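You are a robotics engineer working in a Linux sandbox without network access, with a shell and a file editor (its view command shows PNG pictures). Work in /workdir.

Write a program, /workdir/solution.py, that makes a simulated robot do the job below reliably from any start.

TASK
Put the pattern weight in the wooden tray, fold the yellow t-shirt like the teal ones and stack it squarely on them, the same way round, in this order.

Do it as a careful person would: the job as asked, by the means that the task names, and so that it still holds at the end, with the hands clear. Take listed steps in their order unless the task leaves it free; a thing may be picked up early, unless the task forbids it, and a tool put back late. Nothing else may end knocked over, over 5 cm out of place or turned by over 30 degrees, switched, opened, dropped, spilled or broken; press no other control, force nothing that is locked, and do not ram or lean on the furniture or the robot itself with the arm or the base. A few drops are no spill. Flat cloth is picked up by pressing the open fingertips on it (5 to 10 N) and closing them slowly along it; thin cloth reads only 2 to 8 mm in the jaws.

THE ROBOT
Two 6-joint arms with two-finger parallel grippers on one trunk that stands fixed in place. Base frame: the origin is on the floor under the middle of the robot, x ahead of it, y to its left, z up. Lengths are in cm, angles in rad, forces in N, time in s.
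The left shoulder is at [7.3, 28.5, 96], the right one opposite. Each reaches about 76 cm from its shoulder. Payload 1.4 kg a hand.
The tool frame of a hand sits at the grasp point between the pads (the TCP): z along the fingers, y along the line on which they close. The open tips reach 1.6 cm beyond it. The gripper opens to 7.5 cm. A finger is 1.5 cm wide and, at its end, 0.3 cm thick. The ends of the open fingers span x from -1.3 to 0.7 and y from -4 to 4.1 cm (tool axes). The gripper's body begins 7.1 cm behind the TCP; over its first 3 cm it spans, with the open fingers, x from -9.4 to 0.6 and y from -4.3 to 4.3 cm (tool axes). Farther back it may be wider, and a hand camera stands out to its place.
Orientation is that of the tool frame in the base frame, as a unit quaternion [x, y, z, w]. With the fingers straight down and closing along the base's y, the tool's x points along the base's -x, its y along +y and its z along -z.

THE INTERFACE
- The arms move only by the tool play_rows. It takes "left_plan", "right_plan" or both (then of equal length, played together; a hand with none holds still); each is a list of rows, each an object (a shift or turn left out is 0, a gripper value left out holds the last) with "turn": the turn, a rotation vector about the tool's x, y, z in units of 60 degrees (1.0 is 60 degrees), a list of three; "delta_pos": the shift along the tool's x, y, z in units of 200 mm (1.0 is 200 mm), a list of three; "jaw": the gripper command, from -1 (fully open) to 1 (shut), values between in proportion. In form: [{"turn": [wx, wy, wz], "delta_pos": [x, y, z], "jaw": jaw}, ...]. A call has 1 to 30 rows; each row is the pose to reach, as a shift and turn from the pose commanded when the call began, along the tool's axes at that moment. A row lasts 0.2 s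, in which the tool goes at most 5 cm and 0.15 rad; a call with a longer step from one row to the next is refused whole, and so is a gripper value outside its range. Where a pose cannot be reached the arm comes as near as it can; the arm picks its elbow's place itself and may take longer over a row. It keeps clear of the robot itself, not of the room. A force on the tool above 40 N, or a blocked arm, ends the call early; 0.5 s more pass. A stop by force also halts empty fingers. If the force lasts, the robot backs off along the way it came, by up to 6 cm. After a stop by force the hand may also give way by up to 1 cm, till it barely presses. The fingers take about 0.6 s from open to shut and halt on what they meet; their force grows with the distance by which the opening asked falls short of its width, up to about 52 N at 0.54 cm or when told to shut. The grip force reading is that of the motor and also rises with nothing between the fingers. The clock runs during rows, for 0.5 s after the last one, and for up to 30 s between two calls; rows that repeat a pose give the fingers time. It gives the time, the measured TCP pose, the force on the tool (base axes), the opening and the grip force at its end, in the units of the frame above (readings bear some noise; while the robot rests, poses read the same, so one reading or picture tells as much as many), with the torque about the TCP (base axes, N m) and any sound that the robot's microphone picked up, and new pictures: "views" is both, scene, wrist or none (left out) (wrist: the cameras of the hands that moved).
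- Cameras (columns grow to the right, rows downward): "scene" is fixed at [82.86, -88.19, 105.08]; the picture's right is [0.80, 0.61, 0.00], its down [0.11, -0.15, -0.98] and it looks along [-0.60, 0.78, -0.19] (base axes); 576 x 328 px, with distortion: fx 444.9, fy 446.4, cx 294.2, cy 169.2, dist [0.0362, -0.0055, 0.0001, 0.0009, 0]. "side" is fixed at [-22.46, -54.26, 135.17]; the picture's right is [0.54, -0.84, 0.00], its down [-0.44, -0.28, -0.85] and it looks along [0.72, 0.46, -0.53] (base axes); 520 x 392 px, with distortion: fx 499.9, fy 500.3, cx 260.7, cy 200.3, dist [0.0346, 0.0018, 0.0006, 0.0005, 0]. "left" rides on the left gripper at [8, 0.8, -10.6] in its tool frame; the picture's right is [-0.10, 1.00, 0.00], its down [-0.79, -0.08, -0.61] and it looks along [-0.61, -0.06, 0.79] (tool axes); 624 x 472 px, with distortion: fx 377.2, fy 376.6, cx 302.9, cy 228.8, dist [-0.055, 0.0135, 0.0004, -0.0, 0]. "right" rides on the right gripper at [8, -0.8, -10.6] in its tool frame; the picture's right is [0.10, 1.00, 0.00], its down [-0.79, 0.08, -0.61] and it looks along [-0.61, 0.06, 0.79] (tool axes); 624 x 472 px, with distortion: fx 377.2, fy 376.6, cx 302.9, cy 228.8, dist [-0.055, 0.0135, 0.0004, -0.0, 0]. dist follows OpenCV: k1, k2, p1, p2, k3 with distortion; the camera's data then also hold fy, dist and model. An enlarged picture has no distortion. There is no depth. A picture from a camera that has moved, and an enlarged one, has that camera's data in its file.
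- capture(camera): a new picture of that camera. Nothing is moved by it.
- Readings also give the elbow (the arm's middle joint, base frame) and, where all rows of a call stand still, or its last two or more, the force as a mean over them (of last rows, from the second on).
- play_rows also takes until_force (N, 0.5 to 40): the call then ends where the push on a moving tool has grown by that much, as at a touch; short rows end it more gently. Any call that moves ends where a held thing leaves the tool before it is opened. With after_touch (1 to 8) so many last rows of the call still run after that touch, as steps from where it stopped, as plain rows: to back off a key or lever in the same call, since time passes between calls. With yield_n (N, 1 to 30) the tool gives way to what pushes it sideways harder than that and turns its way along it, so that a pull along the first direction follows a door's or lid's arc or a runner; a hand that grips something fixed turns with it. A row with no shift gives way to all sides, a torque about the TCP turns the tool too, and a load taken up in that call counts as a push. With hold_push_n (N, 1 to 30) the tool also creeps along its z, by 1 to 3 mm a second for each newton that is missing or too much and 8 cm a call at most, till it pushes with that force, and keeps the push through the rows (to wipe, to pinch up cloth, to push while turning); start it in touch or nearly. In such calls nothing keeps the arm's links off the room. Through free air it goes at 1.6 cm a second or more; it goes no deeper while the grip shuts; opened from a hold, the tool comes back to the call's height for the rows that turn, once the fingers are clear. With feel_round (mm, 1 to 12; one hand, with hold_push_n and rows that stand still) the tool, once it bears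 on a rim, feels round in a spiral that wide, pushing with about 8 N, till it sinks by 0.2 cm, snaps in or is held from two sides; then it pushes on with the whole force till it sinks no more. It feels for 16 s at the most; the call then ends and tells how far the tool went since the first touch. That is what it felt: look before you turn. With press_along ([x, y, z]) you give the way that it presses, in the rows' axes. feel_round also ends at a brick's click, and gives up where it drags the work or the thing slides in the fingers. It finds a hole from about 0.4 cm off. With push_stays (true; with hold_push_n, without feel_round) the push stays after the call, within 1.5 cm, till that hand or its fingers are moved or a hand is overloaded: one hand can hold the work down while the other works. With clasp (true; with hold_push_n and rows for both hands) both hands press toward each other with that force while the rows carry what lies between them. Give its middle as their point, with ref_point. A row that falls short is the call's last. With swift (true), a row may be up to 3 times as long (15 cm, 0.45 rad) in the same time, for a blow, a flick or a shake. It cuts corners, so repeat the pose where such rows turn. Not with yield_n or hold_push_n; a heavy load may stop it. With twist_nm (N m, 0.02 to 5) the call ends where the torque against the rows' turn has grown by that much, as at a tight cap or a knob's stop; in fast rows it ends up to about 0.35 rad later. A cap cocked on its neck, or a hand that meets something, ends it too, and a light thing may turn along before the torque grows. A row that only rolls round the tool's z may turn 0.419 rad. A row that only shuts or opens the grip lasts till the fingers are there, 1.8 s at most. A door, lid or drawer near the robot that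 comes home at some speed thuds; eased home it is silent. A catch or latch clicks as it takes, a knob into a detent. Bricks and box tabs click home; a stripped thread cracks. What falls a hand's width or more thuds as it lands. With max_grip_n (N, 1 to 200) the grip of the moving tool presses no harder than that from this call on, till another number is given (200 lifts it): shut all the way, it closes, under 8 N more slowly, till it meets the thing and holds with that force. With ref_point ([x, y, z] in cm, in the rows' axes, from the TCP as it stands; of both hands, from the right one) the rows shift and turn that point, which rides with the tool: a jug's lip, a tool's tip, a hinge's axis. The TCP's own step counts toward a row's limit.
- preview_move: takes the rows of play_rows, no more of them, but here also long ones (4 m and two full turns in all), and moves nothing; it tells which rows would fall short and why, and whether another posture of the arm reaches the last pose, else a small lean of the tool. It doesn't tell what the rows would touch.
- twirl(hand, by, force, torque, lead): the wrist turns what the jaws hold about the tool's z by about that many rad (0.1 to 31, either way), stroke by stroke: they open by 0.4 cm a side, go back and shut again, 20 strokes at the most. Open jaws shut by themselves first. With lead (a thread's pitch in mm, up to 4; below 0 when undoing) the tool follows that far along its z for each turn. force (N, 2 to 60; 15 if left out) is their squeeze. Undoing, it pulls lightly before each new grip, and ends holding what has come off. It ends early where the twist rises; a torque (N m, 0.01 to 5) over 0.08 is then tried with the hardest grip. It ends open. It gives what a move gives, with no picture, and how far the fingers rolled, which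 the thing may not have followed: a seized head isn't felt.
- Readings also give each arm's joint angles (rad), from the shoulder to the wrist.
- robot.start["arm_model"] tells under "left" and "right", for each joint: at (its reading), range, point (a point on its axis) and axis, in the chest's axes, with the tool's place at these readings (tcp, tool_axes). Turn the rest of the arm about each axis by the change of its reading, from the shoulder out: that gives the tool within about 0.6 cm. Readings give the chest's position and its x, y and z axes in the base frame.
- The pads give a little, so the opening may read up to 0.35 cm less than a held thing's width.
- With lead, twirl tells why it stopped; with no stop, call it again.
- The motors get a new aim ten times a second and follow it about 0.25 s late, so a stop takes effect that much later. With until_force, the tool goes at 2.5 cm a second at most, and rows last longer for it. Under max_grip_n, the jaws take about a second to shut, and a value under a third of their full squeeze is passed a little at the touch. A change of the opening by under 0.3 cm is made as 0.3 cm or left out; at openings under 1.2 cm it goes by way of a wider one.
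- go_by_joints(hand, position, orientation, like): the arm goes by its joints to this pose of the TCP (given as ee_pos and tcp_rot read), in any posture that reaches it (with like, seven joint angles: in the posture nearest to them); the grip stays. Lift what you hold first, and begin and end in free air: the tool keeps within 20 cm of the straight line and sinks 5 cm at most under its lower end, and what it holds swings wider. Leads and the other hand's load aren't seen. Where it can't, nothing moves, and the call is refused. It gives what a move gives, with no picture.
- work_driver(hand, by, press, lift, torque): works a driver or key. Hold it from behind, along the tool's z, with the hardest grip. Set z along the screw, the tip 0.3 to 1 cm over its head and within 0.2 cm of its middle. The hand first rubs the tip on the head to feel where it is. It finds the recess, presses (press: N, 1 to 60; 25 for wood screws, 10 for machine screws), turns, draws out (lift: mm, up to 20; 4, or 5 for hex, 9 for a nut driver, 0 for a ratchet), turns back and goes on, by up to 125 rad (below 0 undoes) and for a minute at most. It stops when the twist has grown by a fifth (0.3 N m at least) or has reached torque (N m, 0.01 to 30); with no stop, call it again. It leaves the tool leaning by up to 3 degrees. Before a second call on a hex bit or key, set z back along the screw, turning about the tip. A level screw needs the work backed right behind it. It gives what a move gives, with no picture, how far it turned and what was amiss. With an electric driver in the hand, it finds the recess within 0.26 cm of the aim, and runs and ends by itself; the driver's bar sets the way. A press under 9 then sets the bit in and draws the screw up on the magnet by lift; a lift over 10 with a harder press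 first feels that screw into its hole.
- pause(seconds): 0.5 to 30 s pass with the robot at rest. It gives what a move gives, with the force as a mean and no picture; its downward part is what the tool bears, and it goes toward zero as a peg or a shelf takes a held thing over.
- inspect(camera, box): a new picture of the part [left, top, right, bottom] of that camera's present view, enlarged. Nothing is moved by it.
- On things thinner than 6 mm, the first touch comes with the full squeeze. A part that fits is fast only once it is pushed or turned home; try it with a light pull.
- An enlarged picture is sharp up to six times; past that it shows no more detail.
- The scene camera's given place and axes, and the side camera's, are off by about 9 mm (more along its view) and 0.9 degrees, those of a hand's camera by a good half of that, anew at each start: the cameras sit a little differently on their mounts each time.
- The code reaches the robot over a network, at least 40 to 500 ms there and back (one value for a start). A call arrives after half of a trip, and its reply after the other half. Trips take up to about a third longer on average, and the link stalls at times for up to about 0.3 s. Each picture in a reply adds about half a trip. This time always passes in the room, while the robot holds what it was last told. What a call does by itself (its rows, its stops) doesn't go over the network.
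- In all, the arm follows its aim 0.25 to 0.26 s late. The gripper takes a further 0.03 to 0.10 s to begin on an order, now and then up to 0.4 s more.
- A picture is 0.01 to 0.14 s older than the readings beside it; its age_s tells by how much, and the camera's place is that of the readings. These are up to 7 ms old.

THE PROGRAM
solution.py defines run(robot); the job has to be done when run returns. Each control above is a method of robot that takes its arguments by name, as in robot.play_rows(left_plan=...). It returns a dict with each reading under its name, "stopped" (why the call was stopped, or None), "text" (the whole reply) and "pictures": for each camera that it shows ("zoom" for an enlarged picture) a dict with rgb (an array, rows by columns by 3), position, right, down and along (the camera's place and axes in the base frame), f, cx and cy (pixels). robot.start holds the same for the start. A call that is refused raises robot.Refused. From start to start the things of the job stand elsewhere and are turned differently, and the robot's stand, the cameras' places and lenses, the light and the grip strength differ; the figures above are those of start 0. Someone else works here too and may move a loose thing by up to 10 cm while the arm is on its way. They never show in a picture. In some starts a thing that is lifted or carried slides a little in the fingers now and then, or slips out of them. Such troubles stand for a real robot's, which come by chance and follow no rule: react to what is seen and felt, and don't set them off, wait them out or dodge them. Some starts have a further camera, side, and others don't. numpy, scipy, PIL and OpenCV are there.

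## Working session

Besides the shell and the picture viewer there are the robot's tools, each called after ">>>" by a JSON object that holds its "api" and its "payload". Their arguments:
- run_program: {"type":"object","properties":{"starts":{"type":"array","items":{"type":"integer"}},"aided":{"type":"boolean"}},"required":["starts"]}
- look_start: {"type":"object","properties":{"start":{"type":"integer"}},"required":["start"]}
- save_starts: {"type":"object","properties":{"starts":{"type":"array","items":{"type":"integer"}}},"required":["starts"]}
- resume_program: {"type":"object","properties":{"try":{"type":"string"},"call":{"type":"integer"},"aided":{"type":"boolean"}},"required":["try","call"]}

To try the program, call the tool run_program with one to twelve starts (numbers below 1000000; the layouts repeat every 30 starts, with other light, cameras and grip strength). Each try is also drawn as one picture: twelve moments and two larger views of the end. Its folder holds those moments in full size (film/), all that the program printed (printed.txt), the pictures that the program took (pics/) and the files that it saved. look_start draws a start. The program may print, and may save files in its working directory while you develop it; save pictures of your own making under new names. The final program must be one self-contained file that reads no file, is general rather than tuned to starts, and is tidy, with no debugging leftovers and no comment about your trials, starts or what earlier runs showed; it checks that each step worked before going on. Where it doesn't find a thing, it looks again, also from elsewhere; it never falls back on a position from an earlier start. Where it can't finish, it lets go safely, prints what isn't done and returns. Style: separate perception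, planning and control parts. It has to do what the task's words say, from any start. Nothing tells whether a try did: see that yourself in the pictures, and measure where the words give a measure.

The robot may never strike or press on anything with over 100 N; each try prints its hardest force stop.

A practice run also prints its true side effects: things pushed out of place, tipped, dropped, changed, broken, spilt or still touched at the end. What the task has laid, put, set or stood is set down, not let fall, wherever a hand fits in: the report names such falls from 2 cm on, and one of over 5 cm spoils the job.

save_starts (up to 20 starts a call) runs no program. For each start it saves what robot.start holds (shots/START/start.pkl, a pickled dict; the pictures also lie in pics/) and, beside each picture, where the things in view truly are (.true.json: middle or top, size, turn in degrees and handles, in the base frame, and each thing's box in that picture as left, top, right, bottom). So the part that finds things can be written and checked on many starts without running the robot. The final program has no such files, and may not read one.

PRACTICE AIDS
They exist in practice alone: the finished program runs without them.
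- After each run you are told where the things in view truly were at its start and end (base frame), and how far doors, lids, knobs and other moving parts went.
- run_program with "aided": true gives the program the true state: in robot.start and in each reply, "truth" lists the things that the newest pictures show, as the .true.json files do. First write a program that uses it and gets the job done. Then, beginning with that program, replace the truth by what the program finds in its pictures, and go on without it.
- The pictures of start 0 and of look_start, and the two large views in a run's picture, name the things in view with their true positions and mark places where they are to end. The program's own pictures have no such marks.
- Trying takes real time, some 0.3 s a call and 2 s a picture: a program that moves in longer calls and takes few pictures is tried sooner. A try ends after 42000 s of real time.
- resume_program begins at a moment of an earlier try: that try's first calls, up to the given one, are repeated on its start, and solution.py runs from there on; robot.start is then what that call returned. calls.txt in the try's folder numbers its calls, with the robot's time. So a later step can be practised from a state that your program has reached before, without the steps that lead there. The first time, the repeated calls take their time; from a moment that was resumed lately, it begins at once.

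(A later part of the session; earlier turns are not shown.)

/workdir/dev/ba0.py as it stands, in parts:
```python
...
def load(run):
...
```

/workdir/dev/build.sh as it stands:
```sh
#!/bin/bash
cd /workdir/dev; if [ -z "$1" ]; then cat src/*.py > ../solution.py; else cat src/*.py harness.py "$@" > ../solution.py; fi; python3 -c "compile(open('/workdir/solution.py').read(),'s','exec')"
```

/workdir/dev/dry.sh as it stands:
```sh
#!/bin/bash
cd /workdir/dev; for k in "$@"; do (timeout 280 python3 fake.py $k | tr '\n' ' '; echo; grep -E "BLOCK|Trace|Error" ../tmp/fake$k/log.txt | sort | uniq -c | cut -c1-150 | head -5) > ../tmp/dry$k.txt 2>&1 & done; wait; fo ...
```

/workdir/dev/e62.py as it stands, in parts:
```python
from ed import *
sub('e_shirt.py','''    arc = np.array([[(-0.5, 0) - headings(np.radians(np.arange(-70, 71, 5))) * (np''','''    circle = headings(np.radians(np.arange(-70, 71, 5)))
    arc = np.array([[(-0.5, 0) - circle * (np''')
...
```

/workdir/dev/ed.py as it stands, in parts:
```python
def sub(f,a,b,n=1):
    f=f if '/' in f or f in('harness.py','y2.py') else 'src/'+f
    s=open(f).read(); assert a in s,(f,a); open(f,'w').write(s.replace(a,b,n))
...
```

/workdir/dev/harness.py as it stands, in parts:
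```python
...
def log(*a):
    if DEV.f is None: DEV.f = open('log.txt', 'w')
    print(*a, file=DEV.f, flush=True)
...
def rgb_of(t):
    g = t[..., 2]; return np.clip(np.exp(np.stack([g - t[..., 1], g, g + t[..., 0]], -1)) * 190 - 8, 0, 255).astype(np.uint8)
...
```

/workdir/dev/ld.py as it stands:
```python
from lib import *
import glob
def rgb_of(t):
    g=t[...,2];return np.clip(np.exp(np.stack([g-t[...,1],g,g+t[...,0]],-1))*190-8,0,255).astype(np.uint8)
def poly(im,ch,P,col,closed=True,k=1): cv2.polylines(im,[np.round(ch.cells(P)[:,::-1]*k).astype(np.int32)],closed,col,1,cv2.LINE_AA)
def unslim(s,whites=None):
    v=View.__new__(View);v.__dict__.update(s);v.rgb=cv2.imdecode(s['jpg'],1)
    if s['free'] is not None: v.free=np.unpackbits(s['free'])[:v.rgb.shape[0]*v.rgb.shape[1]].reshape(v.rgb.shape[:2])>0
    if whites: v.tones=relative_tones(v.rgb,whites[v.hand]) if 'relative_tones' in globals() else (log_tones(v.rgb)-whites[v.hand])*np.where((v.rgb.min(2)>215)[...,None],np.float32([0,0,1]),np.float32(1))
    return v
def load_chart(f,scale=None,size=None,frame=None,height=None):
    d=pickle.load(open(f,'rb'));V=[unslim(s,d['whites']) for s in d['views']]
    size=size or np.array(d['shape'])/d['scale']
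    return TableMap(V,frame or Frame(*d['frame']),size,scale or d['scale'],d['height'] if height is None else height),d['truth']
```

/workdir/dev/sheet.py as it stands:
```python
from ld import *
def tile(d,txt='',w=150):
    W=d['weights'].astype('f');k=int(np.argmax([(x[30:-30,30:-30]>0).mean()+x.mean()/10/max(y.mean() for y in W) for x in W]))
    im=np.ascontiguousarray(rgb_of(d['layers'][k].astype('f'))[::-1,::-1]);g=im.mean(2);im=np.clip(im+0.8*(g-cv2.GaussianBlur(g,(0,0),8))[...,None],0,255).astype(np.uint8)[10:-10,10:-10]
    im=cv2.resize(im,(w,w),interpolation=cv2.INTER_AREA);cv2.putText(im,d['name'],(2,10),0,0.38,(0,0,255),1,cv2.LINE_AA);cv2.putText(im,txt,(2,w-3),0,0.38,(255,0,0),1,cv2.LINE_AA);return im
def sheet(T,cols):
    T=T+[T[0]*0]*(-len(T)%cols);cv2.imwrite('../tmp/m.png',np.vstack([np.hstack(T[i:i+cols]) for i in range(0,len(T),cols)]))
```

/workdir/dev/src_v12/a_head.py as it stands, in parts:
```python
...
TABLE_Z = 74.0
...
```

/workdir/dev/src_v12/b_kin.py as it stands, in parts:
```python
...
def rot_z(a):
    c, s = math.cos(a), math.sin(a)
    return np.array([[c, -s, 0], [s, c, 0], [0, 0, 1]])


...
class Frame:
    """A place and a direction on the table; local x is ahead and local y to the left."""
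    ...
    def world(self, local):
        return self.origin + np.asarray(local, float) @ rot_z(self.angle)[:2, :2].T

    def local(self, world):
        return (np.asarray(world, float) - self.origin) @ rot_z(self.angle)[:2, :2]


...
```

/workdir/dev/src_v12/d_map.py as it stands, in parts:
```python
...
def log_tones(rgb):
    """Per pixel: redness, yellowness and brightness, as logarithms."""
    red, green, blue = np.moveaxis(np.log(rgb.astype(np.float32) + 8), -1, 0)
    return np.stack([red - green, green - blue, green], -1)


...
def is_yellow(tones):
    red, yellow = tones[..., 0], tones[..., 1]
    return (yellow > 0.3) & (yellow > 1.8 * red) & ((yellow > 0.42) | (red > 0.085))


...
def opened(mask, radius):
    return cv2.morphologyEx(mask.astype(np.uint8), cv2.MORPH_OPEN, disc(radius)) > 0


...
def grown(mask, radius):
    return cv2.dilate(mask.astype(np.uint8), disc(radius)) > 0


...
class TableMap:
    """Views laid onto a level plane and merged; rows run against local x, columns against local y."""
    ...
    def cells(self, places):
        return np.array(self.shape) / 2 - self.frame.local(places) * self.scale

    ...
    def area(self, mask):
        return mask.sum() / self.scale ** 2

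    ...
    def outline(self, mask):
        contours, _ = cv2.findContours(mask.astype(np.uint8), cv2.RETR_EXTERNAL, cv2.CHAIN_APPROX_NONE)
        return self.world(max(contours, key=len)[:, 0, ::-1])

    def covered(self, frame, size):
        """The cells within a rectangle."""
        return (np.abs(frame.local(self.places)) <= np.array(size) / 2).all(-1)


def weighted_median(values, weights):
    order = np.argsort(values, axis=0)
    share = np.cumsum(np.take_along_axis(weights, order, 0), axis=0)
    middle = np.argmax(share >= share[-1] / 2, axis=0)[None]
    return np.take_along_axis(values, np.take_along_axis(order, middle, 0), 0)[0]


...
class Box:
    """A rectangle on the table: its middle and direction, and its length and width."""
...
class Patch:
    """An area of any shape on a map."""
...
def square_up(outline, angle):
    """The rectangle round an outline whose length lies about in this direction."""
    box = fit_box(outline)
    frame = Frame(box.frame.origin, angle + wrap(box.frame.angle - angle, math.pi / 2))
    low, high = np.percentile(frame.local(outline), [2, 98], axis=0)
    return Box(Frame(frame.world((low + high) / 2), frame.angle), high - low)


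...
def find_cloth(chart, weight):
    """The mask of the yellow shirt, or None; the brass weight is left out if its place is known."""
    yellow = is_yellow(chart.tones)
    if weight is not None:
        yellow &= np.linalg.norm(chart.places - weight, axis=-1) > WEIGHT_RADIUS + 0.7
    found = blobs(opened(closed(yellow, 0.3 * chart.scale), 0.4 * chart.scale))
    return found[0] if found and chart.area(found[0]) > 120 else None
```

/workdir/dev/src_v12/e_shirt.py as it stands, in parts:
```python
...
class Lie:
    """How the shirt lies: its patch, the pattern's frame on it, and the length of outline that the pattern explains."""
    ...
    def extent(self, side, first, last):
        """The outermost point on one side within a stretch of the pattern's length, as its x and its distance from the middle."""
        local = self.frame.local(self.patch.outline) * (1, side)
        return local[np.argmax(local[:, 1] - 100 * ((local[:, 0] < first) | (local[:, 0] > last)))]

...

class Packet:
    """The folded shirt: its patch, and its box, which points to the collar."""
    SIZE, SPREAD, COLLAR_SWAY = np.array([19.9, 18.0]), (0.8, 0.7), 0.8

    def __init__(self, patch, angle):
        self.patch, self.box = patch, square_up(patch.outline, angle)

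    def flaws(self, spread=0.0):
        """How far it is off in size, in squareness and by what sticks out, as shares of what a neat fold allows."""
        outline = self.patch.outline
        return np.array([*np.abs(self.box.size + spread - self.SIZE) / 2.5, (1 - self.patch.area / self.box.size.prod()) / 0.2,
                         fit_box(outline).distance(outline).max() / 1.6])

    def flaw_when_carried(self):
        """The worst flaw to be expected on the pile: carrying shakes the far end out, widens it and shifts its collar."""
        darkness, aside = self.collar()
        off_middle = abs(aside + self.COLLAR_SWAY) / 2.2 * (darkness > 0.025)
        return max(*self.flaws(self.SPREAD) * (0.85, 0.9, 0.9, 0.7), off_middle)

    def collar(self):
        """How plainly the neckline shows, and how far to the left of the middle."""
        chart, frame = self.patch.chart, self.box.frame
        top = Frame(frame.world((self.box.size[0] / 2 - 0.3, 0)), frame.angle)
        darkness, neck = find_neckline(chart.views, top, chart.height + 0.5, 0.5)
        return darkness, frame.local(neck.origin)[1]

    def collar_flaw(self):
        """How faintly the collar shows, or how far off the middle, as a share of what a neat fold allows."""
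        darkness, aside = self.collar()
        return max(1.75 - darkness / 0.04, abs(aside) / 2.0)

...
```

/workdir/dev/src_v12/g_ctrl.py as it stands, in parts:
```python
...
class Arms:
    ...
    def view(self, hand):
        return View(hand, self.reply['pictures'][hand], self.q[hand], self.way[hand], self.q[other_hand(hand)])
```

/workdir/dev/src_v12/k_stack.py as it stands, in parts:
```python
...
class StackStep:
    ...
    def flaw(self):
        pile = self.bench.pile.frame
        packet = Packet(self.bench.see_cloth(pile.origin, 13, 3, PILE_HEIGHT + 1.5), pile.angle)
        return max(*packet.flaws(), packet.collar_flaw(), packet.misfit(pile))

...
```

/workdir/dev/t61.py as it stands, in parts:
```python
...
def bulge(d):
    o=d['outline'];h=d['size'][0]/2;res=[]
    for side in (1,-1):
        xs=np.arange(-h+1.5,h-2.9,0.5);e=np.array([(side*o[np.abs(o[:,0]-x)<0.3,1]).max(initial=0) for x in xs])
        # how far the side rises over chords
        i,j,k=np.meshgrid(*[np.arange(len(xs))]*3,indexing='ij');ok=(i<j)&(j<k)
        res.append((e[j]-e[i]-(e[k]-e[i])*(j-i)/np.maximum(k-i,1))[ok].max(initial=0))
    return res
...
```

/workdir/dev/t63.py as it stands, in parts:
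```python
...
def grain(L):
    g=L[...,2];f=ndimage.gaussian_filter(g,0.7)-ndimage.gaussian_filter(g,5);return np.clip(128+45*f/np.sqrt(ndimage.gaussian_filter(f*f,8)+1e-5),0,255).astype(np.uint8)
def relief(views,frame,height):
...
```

View /workdir/tmp/m.png

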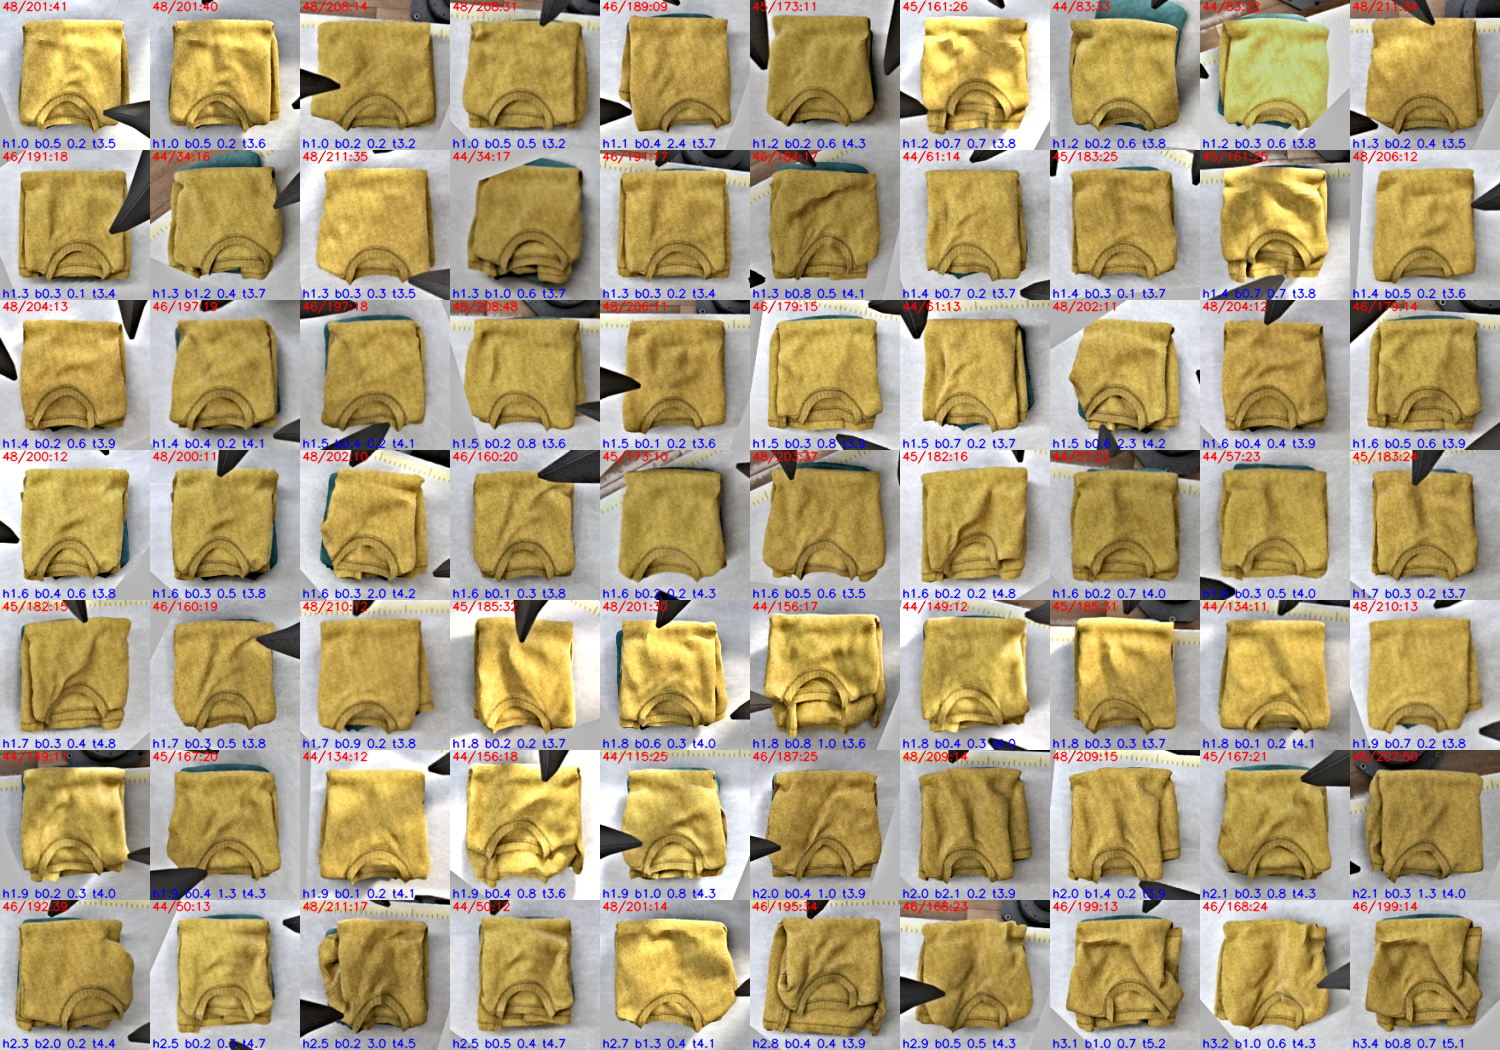

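```bash
cd /workdir/dev; cat > t64.py <<'EOF'
from t63 import *
import re
rows=[];T=[]
for run in ('044','045','046','048'):
  for d in sorted(glob.glob(f'../runs/{run}_start*'),key=lambda d:int(d.split('start')[1])):
    L=open(d+'/log.txt').read().split('\n');ang=0;pa=0;state=None;cur=None
    for i,l in enumerate(L):
        if l.startswith('LIE True'): ang=math.radians(float(l.split(']')[1].split()[0]))-math.pi
        if l.startswith('PILE'): pa=math.radians(float(l.split(']')[1].split()[0]))
        if l.startswith('PROFILE'): state=0;cur=[];rows.append((run[1:]+'/'+d.split('start')[1],cur))
        if l.startswith('LIE'): state=None
        if l.startswith('CHART') and state is not None:
            n=l.split()[1]
            if (state==0 and n.endswith('run')) or n.endswith('flaw'):
                ch,tr=load_chart(f'{d}/{n}.pkl');P=Packet(Patch(ch,find_cloth(ch,None)),pa if n.endswith('flaw') else ang);b=P.box
                h,ok,core=relief(ch.views,b.frame,ch.height);r=np.ptp(np.percentile(h[ok&core],[5,95]));bl=max(bulge(dict(outline=b.frame.local(P.patch.outline),size=b.size)))
                fl=max(*P.flaws(),P.collar_flaw()) if state else P.flaw_when_carried()
                cur.append((n[2:4],r,bl,fl))
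                if not state:
                    hi=TableMap(ch.views,b.frame,(28,28),7,ch.height);T.append((r,fl,tile(dict(name=rows[-1][0]+':'+n[2:4],layers=hi.layers,weights=hi.weights),'h%.1f b%.1f f%.2f'%(r,bl,fl),140)))
                state+=1
for n,c in rows:
    if len(c)>1: print(n,' | '.join('%s h%.1f b%.1f f%.2f'%x for x in c))
T.sort(key=lambda t:t[0]);print(len(T));sheet([t[2] for t in T if t[1]<1.05],10)
EOF
python3 t64.py; cat > t65.py <<'EOF'
from t63 import *
import json
class V:
    def __init__(s,f):
        J=s.J=json.load(open(f[:-3]+'json'));s.rgb=cv2.imread(f)[...,::-1];s.place=np.array(J['position']);s.A=np.array([J['right'],J['down'],J['along']]).T
        t=log_tones(s.rgb);m=(np.abs(t[...,0])<0.15)&(np.abs(t[...,1])<0.25)&(t[...,2]>4.6);s.tones=t-np.median(t[m],0);s.free=~grown(opened((s.tones[...,2]<-0.6)&(np.abs(s.tones[...,1])<0.2)&(np.abs(s.tones[...,0])<0.15),3),6)
    def project(s,P):
        c=(P-s.place)@s.A;u=c[...,:2]/c[...,2:];r=(u*u).sum(-1,keepdims=True);J=s.J;return u*(1+J['dist'][0]*r+J['dist'][1]*r*r)*(J['f'],J['fy'])+(J['cx'],J['cy'])
def final(run):
  for l in open('truth_end.txt'):
    v=l.split()
    if v[0]!=run: continue
    s=v[1];v=np.array(v[2:],float);F=Frame(v[:2],math.radians(v[6]+90));views=[];B=[]
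    for f in sorted(glob.glob(f'../runs/{run}_start{s}/pics/*.png'),key=lambda f:int(f.split('/')[-1].split('_')[0]))[-6:-3]:
        w=V(f)
        for k in range(3):
            ch=TableMap([w],F,(40,40),6,5.5);m=find_cloth(ch,None)
            if m is None: break
            b=square_up(ch.outline(m),F.angle);w.place[:2]-=b.frame.origin-F.origin
        else: views.append(w);B.append(max(bulge(dict(outline=b.frame.local(ch.outline(m)),size=b.size))))
    h,ok,core=relief(views,F,5.5);I=np.argwhere(ok&core);A=np.c_[I,np.ones(len(I))];z=h[ok&core];z2=z-A@np.linalg.lstsq(A,z,rcond=None)[0]
    print(s,'h %.1f (plane off %.1f)'%tuple(np.ptp(np.percentile(q,[5,95])) for q in (z,z2)),'b %.1f'%np.median(B))
final(sys.argv[1])
EOF
python3 t65.py 049
```

```text
44/34 14 h3.9 b0.9 f0.54 | 16 h1.3 b1.2 f1.00 | 17 h1.3 b1.0 f1.03
44/50 10 h2.9 b0.5 f0.34 | 12 h2.5 b0.5 f0.78 | 13 h2.5 b0.3 f0.89
44/54 12 h2.9 b0.3 f0.53 | 14 h2.3 b2.0 f1.21
44/57 20 h1.9 b0.7 f0.43 | 22 h1.6 b0.7 f0.68 | 23 h1.6 b0.5 f0.62
44/61 11 h2.5 b0.3 f0.56 | 13 h1.5 b0.7 f0.84 | 14 h1.4 b0.7 f0.84
44/83 30 h1.5 b0.4 f0.86 | 32 h1.2 b0.6 f0.67 | 33 h1.2 b0.6 f0.65
44/115 10 h2.2 b0.9 f0.43 | 12 h2.2 b1.0 f1.18
44/115 23 h1.9 b0.7 f0.48 | 25 h1.9 b1.0 f0.76
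44/134 09 h2.0 b1.4 f0.49 | 11 h1.8 b0.2 f0.72 | 12 h1.9 b0.2 f0.57
44/149 09 h1.2 b0.4 f0.35 | 11 h1.9 b0.3 f0.79 | 12 h1.8 b0.4 f0.68
44/156 15 h1.7 b0.6 f0.43 | 17 h1.8 b1.0 f0.95 | 18 h1.9 b0.8 f1.04
45/161 09 h1.6 b0.3 f0.82 | 11 h1.6 b0.9 f1.25
45/161 23 h1.2 b0.6 f0.66 | 25 h1.4 b0.7 f0.58 | 26 h1.2 b0.7 f0.46
45/167 18 h3.4 b1.4 f0.66 | 20 h1.9 b1.3 f0.75 | 21 h2.1 b0.8 f0.73
45/168 12 h2.2 b1.5 f0.93 | 14 h1.7 b0.6 f1.25
45/173 08 h1.4 b0.4 f0.66 | 10 h1.6 b0.2 f0.77 | 11 h1.2 b0.6 f0.89
45/182 13 h2.2 b0.4 f0.52 | 15 h1.7 b0.4 f0.53 | 16 h1.6 b0.2 f0.80
45/183 22 h2.8 b0.3 f0.48 | 24 h1.7 b0.3 f0.72 | 25 h1.4 b0.3 f0.71
45/185 11 h3.2 b2.0 f0.56 | 13 h1.6 b0.4 f1.45
45/185 29 h1.5 b0.3 f0.68 | 31 h1.8 b0.3 f0.50 | 32 h1.8 b0.2 f0.66
45/188 11 h2.6 b1.0 f0.64 | 13 h2.2 b3.3 f1.80
46/160 17 h2.5 b0.7 f0.66 | 19 h1.7 b0.5 f0.79 | 20 h1.6 b0.3 f0.79
46/168 21 h3.1 b0.7 f0.83 | 23 h2.9 b0.5 f0.88 | 24 h3.2 b1.0 f0.87
46/179 12 h2.0 b0.6 f0.54 | 14 h1.6 b0.6 f0.58 | 15 h1.5 b0.8 f0.50
46/184 15 h1.9 b0.7 f0.71 | 17 h1.3 b0.8 f0.70
46/184 30 h2.5 b3.2 f0.54 | 32 h1.9 b1.0 f1.25
46/187 23 h2.1 b0.7 f0.50 | 25 h2.0 b1.0 f0.80
46/188 14 h1.7 b1.9 f0.93 | 16 h1.8 b1.9 f1.25
46/188 29 h3.0 b2.8 f1.16 | 31 h2.2 b1.1 f1.32
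46/189 07 h1.9 b0.5 f0.93 | 09 h1.1 b2.4 f1.00
46/189 27 h2.8 b3.1 f1.27 | 29 h2.5 b5.1 f1.25
46/191 15 h1.6 b0.5 f0.43 | 17 h1.3 b0.3 f0.79 | 18 h1.3 b0.3 f0.72
46/192 12 h2.8 b1.0 f0.88 | 14 h2.2 b0.4 f1.25
46/192 37 h2.7 b0.7 f1.50 | 39 h2.3 b2.0 f1.13
46/195 13 h2.3 b0.8 f0.42 | 15 h1.3 b1.7 f1.16
46/195 32 h3.4 b1.3 f1.05 | 34 h2.8 b0.4 f0.93
46/197 16 h1.8 b1.1 f0.89 | 18 h1.5 b0.4 f0.76 | 19 h1.4 b0.4 f0.66
46/199 11 h2.7 b0.4 f0.66 | 13 h3.1 b1.0 f0.85 | 14 h3.4 b0.8 f0.83
48/200 09 h1.8 b0.6 f0.36 | 11 h1.6 b0.5 f0.60 | 12 h1.6 b0.6 f0.59
48/201 12 h2.0 b0.5 f0.45 | 14 h2.7 b1.3 f0.87
48/201 28 h1.8 b0.6 f0.49 | 30 h1.8 b0.6 f0.80
48/201 38 h1.6 b0.4 f0.76 | 40 h1.0 b0.5 f0.69 | 41 h1.0 b0.5 f0.75
48/202 08 h2.4 b2.2 f0.73 | 10 h1.6 b2.0 f0.80 | 11 h1.5 b2.3 f0.84
48/203 21 h1.5 b0.8 f0.82 | 23 h1.5 b4.9 f1.25
48/203 35 h1.7 b0.4 f0.59 | 37 h1.6 b0.6 f0.93
48/204 10 h1.2 b0.4 f0.55 | 12 h1.6 b0.4 f0.80 | 13 h1.4 b0.6 f0.73
48/206 09 h1.5 b0.6 f0.80 | 11 h1.5 b0.2 f0.80 | 12 h1.4 b0.5 f0.83
48/207 48 h1.9 b0.6 f0.76 | 50 h2.1 b1.3 f0.83
48/208 12 h1.0 b0.4 f0.59 | 14 h1.0 b0.2 f0.97
48/208 29 h1.8 b0.7 f0.81 | 31 h1.0 b0.5 f1.05
48/208 46 h1.4 b0.3 f0.97 | 48 h1.5 b0.8 f0.85
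48/209 12 h2.4 b1.6 f0.77 | 14 h2.0 b2.1 f0.88 | 15 h2.0 b1.4 f0.87
48/210 10 h1.7 b0.2 f0.88 | 12 h1.7 b0.9 f0.88 | 13 h1.9 b0.7 f0.79
48/211 15 h2.3 b3.1 f0.78 | 17 h2.5 b3.0 f0.77
48/211 32 h2.1 b0.5 f0.78 | 34 h1.3 b0.4 f0.70 | 35 h1.3 b0.3 f0.72
73
302 h 1.9 (plane off 1.2) b 4.6
303 h 1.6 (plane off 1.1) b 1.7
304 h 2.4 (plane off 1.5) b 0.9
305 h 2.6 (plane off 1.1) b 2.3
306 h 2.7 (plane off 1.5) b 3.1
307 h 2.2 (plane off 1.6) b 1.2
308 h 1.5 (plane off 1.1) b 0.2
309 h 3.5 (plane off 2.5) b 1.3
310 h 1.6 (plane off 1.0) b 1.1
311 h 2.0 (plane off 1.5) b 4.1
312 h 1.5 (plane off 1.2) b 2.9
313 h 1.6 (plane off 1.1) b 1.9
```

View /workdir/tmp/m.png

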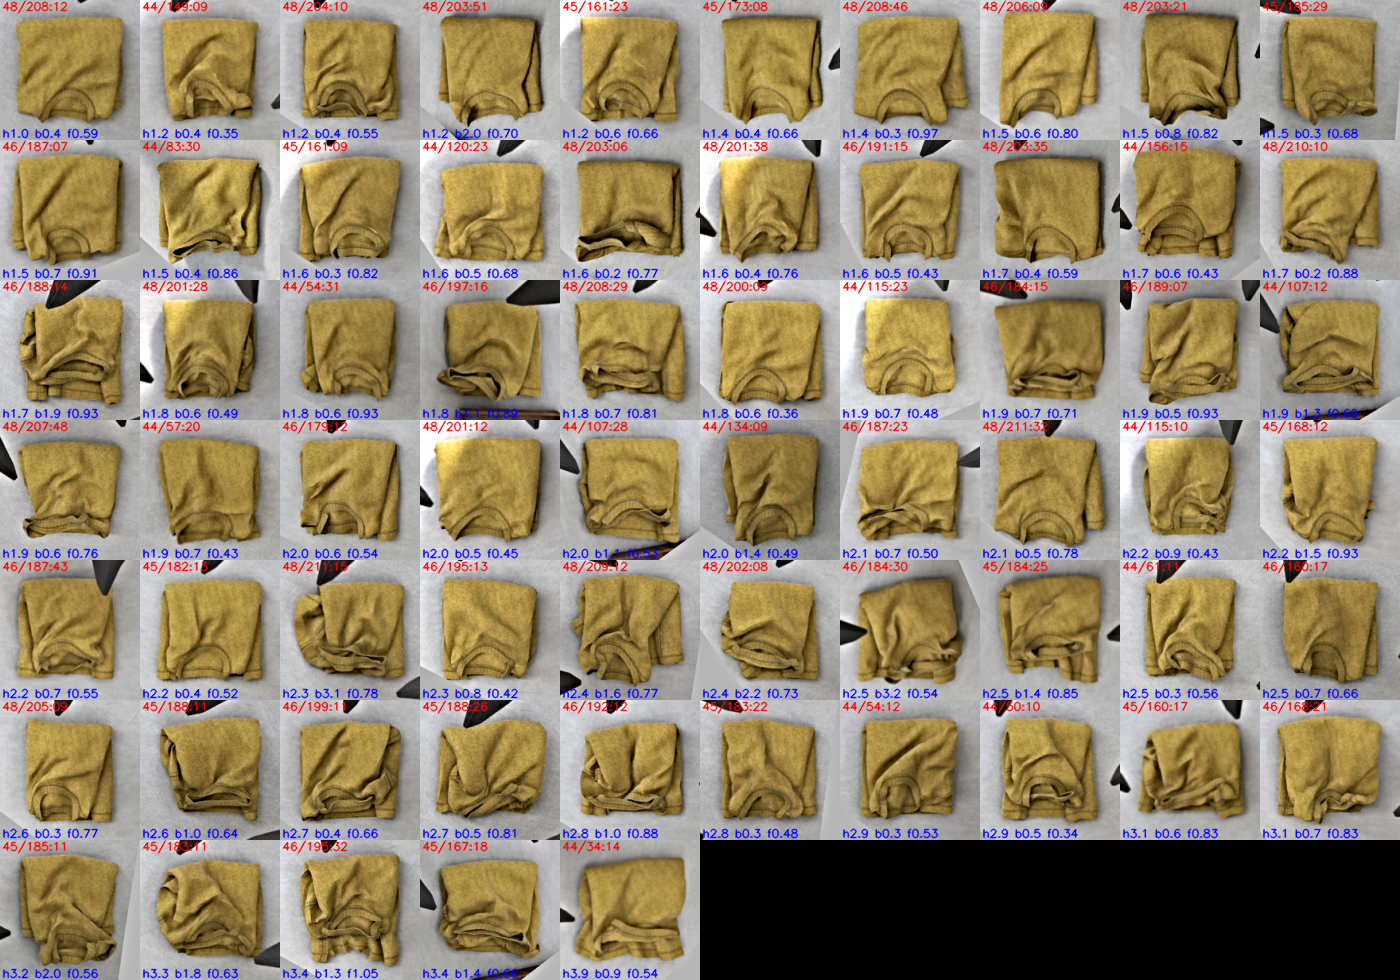

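```bash
cd /workdir/dev; cat > e70.py <<'EOF'
from ed import *
sub('e_shirt','''class Packet:
''','''def grain(layer):
    """The fine speckle of a map's layer, at an even contrast."""
    speckle = ndimage.gaussian_filter(layer[..., 2], 0.7) - ndimage.gaussian_filter(layer[..., 2], 5)
    return np.clip(128 + 45 * speckle / np.sqrt(ndimage.gaussian_filter(speckle ** 2, 8) + 1e-5), 0, 255).astype(np.uint8)


def unevenness(views, box, height):
    """How much the height of the cloth varies within a box, told by how its grain shifts from one view to another."""
    chart = TableMap(views, box.frame, box.size + 13, 10, height)
    grains, clear = [grain(layer) for layer in chart.layers], (chart.weights > 0) & chart.covered(box.frame, box.size)
    slants = [(chart.places - view.place[:2]) / (view.place[2] - TABLE_Z - height) for view in views]
    matcher = cv2.DISOpticalFlow_create(cv2.DISOPTICAL_FLOW_PRESET_MEDIUM)
    matcher.setFinestScale(0)
    matcher.setPatchSize(16)
    rises, weights = [], []
    for one, other in itertools.combinations(range(len(views)), 2):
        shared, parallax = clear[one] & clear[other], slants[other] - slants[one]
        if chart.area(shared) > 30:
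            shifts = chart.world(chart.cells(chart.places) + matcher.calc(grains[one], grains[other], None)[..., ::-1]) - chart.places
            rise = (shifts * parallax).sum(-1) / ((parallax ** 2).sum(-1) + 1e-6)
            rises.append(rise - np.median(rise[shared]))
            weights.append(shared * np.linalg.norm(parallax, axis=-1))
    if not np.any(weights):
        return 0.0
    return np.ptp(np.percentile(weighted_median(np.array(rises), np.array(weights))[np.any(weights, axis=0)], [5, 95]))


class Packet:
''')
sub('e_shirt','''    def flaw_when_carried(self):
        """The worst flaw to be expected on the pile: carrying shakes the far end out, widens it and shifts its collar."""
        darkness, aside = self.collar()
        off_middle = abs(aside + self.COLLAR_SWAY) / 2.2 * (darkness > 0.025)
        return max(*self.flaws(self.SPREAD) * (0.85, 0.9, 0.9, 0.7), off_middle)
''','''    def rumples(self):
        """How uneven its chest is and how crooked its sides are, as shares of what a neat fold allows."""
        chart, frame, half = self.patch.chart, self.box.frame, self.box.size[0] / 2
        chest = Box(Frame(frame.world((-2.5, 0)), frame.angle), np.array([10.0, 13.0]))
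        along, lie = np.arange(1.5 - half, half - 2.9, 0.5), Lie(self.patch, frame)
        sides = np.array([[lie.extent(side, x - 0.3, x + 0.3)[1] for x in along] for side in (1, -1)])
        return np.array([unevenness(chart.views, chest, chart.height) / 2.2, np.ptp(signal.detrend(sides), axis=1).max() / 1.35])

    def flaw_when_carried(self):
        """The worst flaw to be expected on the pile: carrying shakes the far end out, widens it and shifts its collar."""
        darkness, aside = self.collar()
        off_middle = abs(aside + self.COLLAR_SWAY) / 2.2 * (darkness > 0.025)
        return max(*self.flaws(self.SPREAD) * (0.85, 0.9, 0.9, 0.7), *0.77 * self.rumples(), off_middle)
''')
sub('k_stack','max(*packet.flaws(), packet.collar_flaw()','max(*packet.flaws(), *packet.rumples(), packet.collar_flaw()')
EOF
cat ed.py; cat src/a_head.py; cat lib.py
```

```text
def sub(f,a,b,n=1):
    f=f if '/' in f or f in('harness.py','y2.py') else 'src/'+f
    s=open(f).read(); assert a in s,(f,a); open(f,'w').write(s.replace(a,b,n))
def cut(f,a,b,new):
    f=f if '/' in f or f in('harness.py','y2.py') else 'src/'+f
    s=open(f).read(); i=s.index(a); j=s.index(b,i+1) if b else len(s); open(f,'w').write(s[:i]+new+s[j:])
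"""Put the pattern weight in its tray, fold the yellow t-shirt and stack it on the teal ones.

Parts: geometry, perception (calibration, table map, things, shirt), planning, control and the job.
Lengths are in cm, angles in rad, and places in the robot's base frame.
"""
import contextlib
import functools
import itertools
import math
import re
from dataclasses import dataclass

import cv2
import numpy as np
from scipy import interpolate, ndimage, optimize, sparse
from scipy.spatial.transform import Rotation

HANDS = ('left', 'right')
SIDE = {'left': 1.0, 'right': -1.0}
TABLE_Z = 74.0
UP = np.array([0.0, 0.0, 1.0])
import glob as _g,pickle,time,json,sys,os
for _f in sorted(_g.glob('/workdir/dev/src/*.py')): exec(compile(open(_f).read(),_f,'exec'))
np.set_printoptions(precision=2,suppress=True,linewidth=170)
from mont import mont
def save(im,n='m'): cv2.imwrite(f'/workdir/tmp/{n}.png',im)
```

```bash
cd /workdir/dev; sed -i "s/sub('e_shirt'/sub('e_shirt.py'/; s/sub('k_stack'/sub('k_stack.py'/" e70.py; cat >> e70.py <<'EOF'
sub('a_head.py','optimize, sparse','optimize, signal, sparse')
sub('e_shirt.py','''            shifts = chart.world(chart.cells(chart.places) + matcher.calc(grains[one], grains[other], None)[..., ::-1]) - chart.places
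            rise = (shifts * parallax).sum(-1) / ((parallax ** 2).sum(-1) + 1e-6)
''','''            matches = chart.cells(chart.places) + matcher.calc(grains[one], grains[other], None)[..., ::-1]
            rise = ((chart.world(matches) - chart.places) * parallax).sum(-1) / ((parallax ** 2).sum(-1) + 1e-6)
''')
EOF
PYTHONPATH=. python3 e70.py; cat > t66.py <<'EOF'
from sheet import *
R=pickle.load(open('../tmp/stk.pkl','rb'));R=[d for d in R if max(*d['flaws'],d['cf'])<1.0]
for d in R:
    ch,_=load_chart(d['f']);P=Packet(Patch(ch,find_cloth(ch,None)),d['a']);t=time.time();d['r']=P.rumples();dt=time.time()-t
R.sort(key=lambda d:max(d['r']));print(dt,len(R),np.array([max(d['r']) for d in R]))
sheet([tile(d,'h%.2f b%.2f'%(*d['r'],),170) for d in R[-32:]],8)
EOF
python3 t66.py
```

```text
0.19155168533325195 64 [0.44 0.45 0.46 0.53 0.56 0.57 0.57 0.58 0.58 0.58 0.6  0.62 0.64 0.64 0.65 0.66 0.66 0.68 0.68 0.68 0.69 0.69 0.69 0.69 0.71 0.71 0.71 0.71 0.72 0.74 0.74 0.75 0.75
 0.77 0.79 0.79 0.8  0.82 0.82 0.83 0.83 0.84 0.84 0.85 0.86 0.88 0.89 0.9  0.93 1.07 1.1  1.12 1.14 1.16 1.25 1.29 1.34 1.43 1.44 1.53 1.72 1.75 1.93 2.52]
```

View /workdir/tmp/m.png

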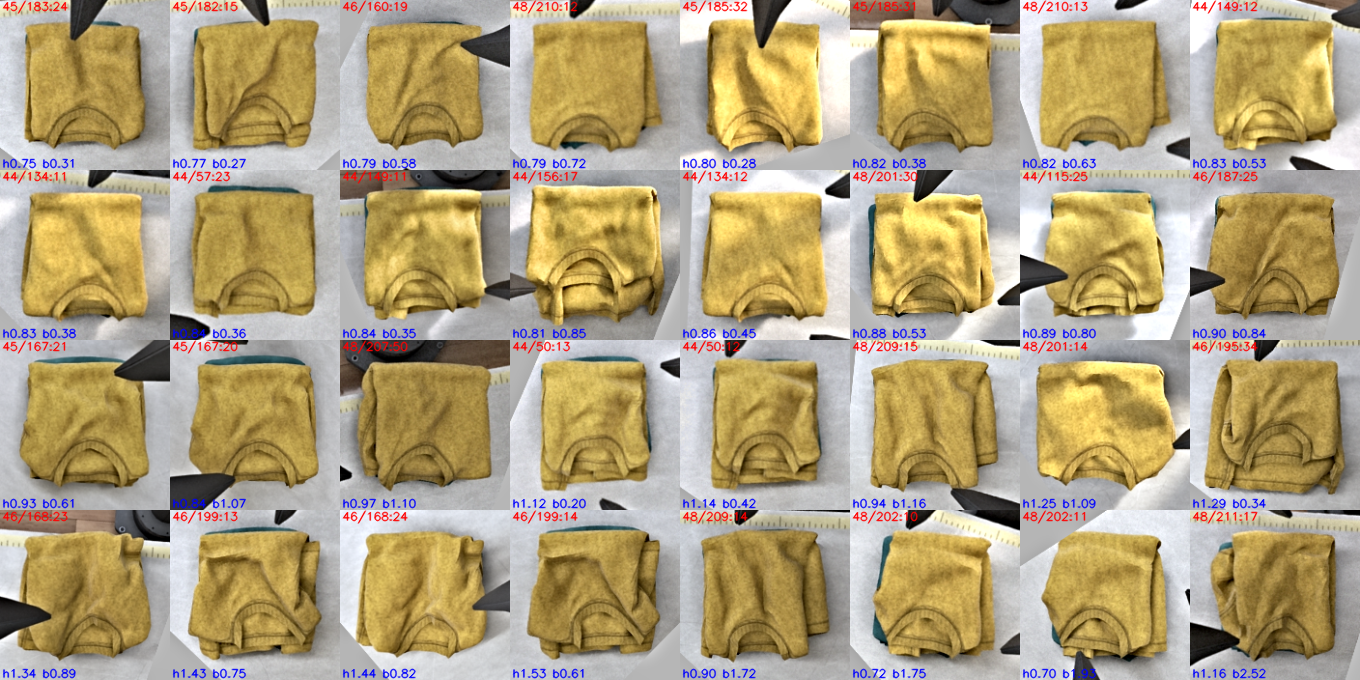

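```bash
cd /workdir/runs/049_start303; ls | head; cat printed.txt; wc -l calls.txt; grep -n -i -E "stop|force" calls.txt | head -5 | cut -c1-300; head -3 calls.txt | cut -c1-200; cd /workdir/dev; cat >> harness.py <<'EOF'
_ru = Packet.rumples
def ru(self): r = _ru(self); log('RUMPLES %.2f %.2f' % tuple(r)); return r
Packet.rumples = ru
EOF
./build.sh y7.py; ./dry.sh 0 27; grep -h RUMPLES ../tmp/fake0/log.txt ../tmp/fake27/log.txt | head
```

```text
calls.txt
film
film.png
pics
printed.txt
solution.py
Done.
422 calls.txt
1 2.0 s play_rows
2 2.8 s go_by_joints
3 3.5 s go_by_joints
Not done: folding the yellow t-shirt neatly and stacking it. real 79 0 1772.9999999999998 
Not done: folding the yellow t-shirt neatly and stacking it. real 77 27 1635.5999999999967 
RUMPLES 2.98 0.14
RUMPLES 2.83 0.14
RUMPLES 2.83 0.14
RUMPLES 2.83 0.14
RUMPLES 2.83 0.14
RUMPLES 2.83 0.14
RUMPLES 2.83 0.14
RUMPLES 2.83 0.14
RUMPLES 1.34 0.49
RUMPLES 1.86 1.30
```

```bash
cd /workdir/dev; cat > t67.py <<'EOF'
from sheet import *
T=[]
for n in sys.argv[1:]:
    run,r=n.split('/');s,c=r.split(':');f=glob.glob(f'../runs/0{run}_start{s}/ch{c}_*.pkl')[0];ch,tr=load_chart(f);a=0
    for l in open(os.path.dirname(f)+'/log.txt'):
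        if l.startswith('LIE True') and 'flaw' not in f: a=math.radians(float(l.split(']')[1].split()[0]))-math.pi
        if l.startswith('PILE') and 'flaw' in f: a=math.radians(float(l.split(']')[1].split()[0]))
        if l.startswith('CHART') and f.split('/')[-1][:-4] in l: break
    P=Packet(Patch(ch,find_cloth(ch,None)),a);frame=P.box.frame;views=ch.views;height=ch.height
    hi=TableMap(views,frame,(26,26),10,height);G=[grain(L) for L in hi.layers];S=[(hi.places-v.place[:2])/(v.place[2]-TABLE_Z-height) for v in views];core=hi.covered(Frame(frame.world((-2.5,0)),frame.angle),(10,13))
    print(n,[v.hand[0] for v in views],P.rumples(),'top %.1f'%(tr['yellow t-shirt']['top_z']-74),end='');row=[cv2.resize(rgb_of(L)[::-1,::-1],(130,130)) for L in hi.layers[:3]]
    for i,j in itertools.combinations(range(3),2):
        dis=cv2.DISOpticalFlow_create(2);dis.setFinestScale(0);dis.setPatchSize(16);fl=dis.calc(G[i],G[j],None)[...,::-1]/-10 @ rot_z(frame.angle)[:2,:2].T
        b=S[j]-S[i];nn=np.linalg.norm(b,axis=-1);h=(fl*b).sum(-1)/nn**2;off=(fl[...,0]*b[...,1]-fl[...,1]*b[...,0])/nn;ok=(hi.weights[i]>0)&(hi.weights[j]>0)&is_yellow(hi.layers[i])
        print(' | b%.2f sd%.2f h%.1f'%(nn.mean(),off[ok&core].std(),np.ptp(np.percentile(h[ok&core],[5,95]))),end='')
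        row.append(cv2.resize((cv2.applyColorMap(np.clip(128+(h-np.median(h[ok&core]))*60,0,255).astype(np.uint8),cv2.COLORMAP_JET)*ok[...,None])[::-1,::-1],(130,130)))
    print();T+=row
sheet(T,12)
EOF
python3 t67.py 44/34:14 44/34:17 45/160:17 46/184:30 45/184:25 46/184:15 44/83:32 44/57:23
```

```text
44/34:14 ['l', 'l', 'l'] [1.71 0.85] top 5.9 | b0.49 sd0.27 h4.2 | b0.28 sd0.09 h2.8 | b0.22 sd0.08 h2.0
44/34:17 ['r', 'l', 'l'] [0.6  0.91] top 7.7 | b0.66 sd0.07 h1.4 | b0.36 sd0.04 h1.3 | b0.30 sd0.02 h1.5
45/160:17 ['r', 'l', 'l'] [1.43 0.53] top 5.5 | b0.27 sd0.08 h3.7 | b0.31 sd0.13 h3.1 | b0.23 sd0.06 h3.0
46/184:30 ['l', 'l', 'l'] [1.13 2.63] top 5.0 | b0.22 sd0.06 h2.8 | b0.46 sd0.17 h2.8 | b0.38 sd0.06 h2.4
45/184:25 ['l', 'l', 'l'] [1.14 1.18] top 6.2 | b0.25 sd0.20 h2.4 | b0.33 sd0.05 h2.6 | b0.24 sd0.04 h2.1
46/184:15 ['l', 'l', 'l'] [0.85 0.56] top 6.3 | b0.26 sd0.04 h1.6 | b0.33 sd0.09 h1.8 | b0.22 sd0.04 h1.6
44/83:32 ['r', 'r', 'r'] [0.57 0.49] top 7.8 | b0.46 sd0.03 h1.4 | b0.27 sd0.12 h1.2 | b0.63 sd0.04 h1.3
44/57:23 ['r', 'r', 'r'] [0.84 0.36] top 8.0 | b0.22 sd0.02 h1.7 | b0.57 sd0.21 h3.2 | b0.51 sd0.16 h2.0
```

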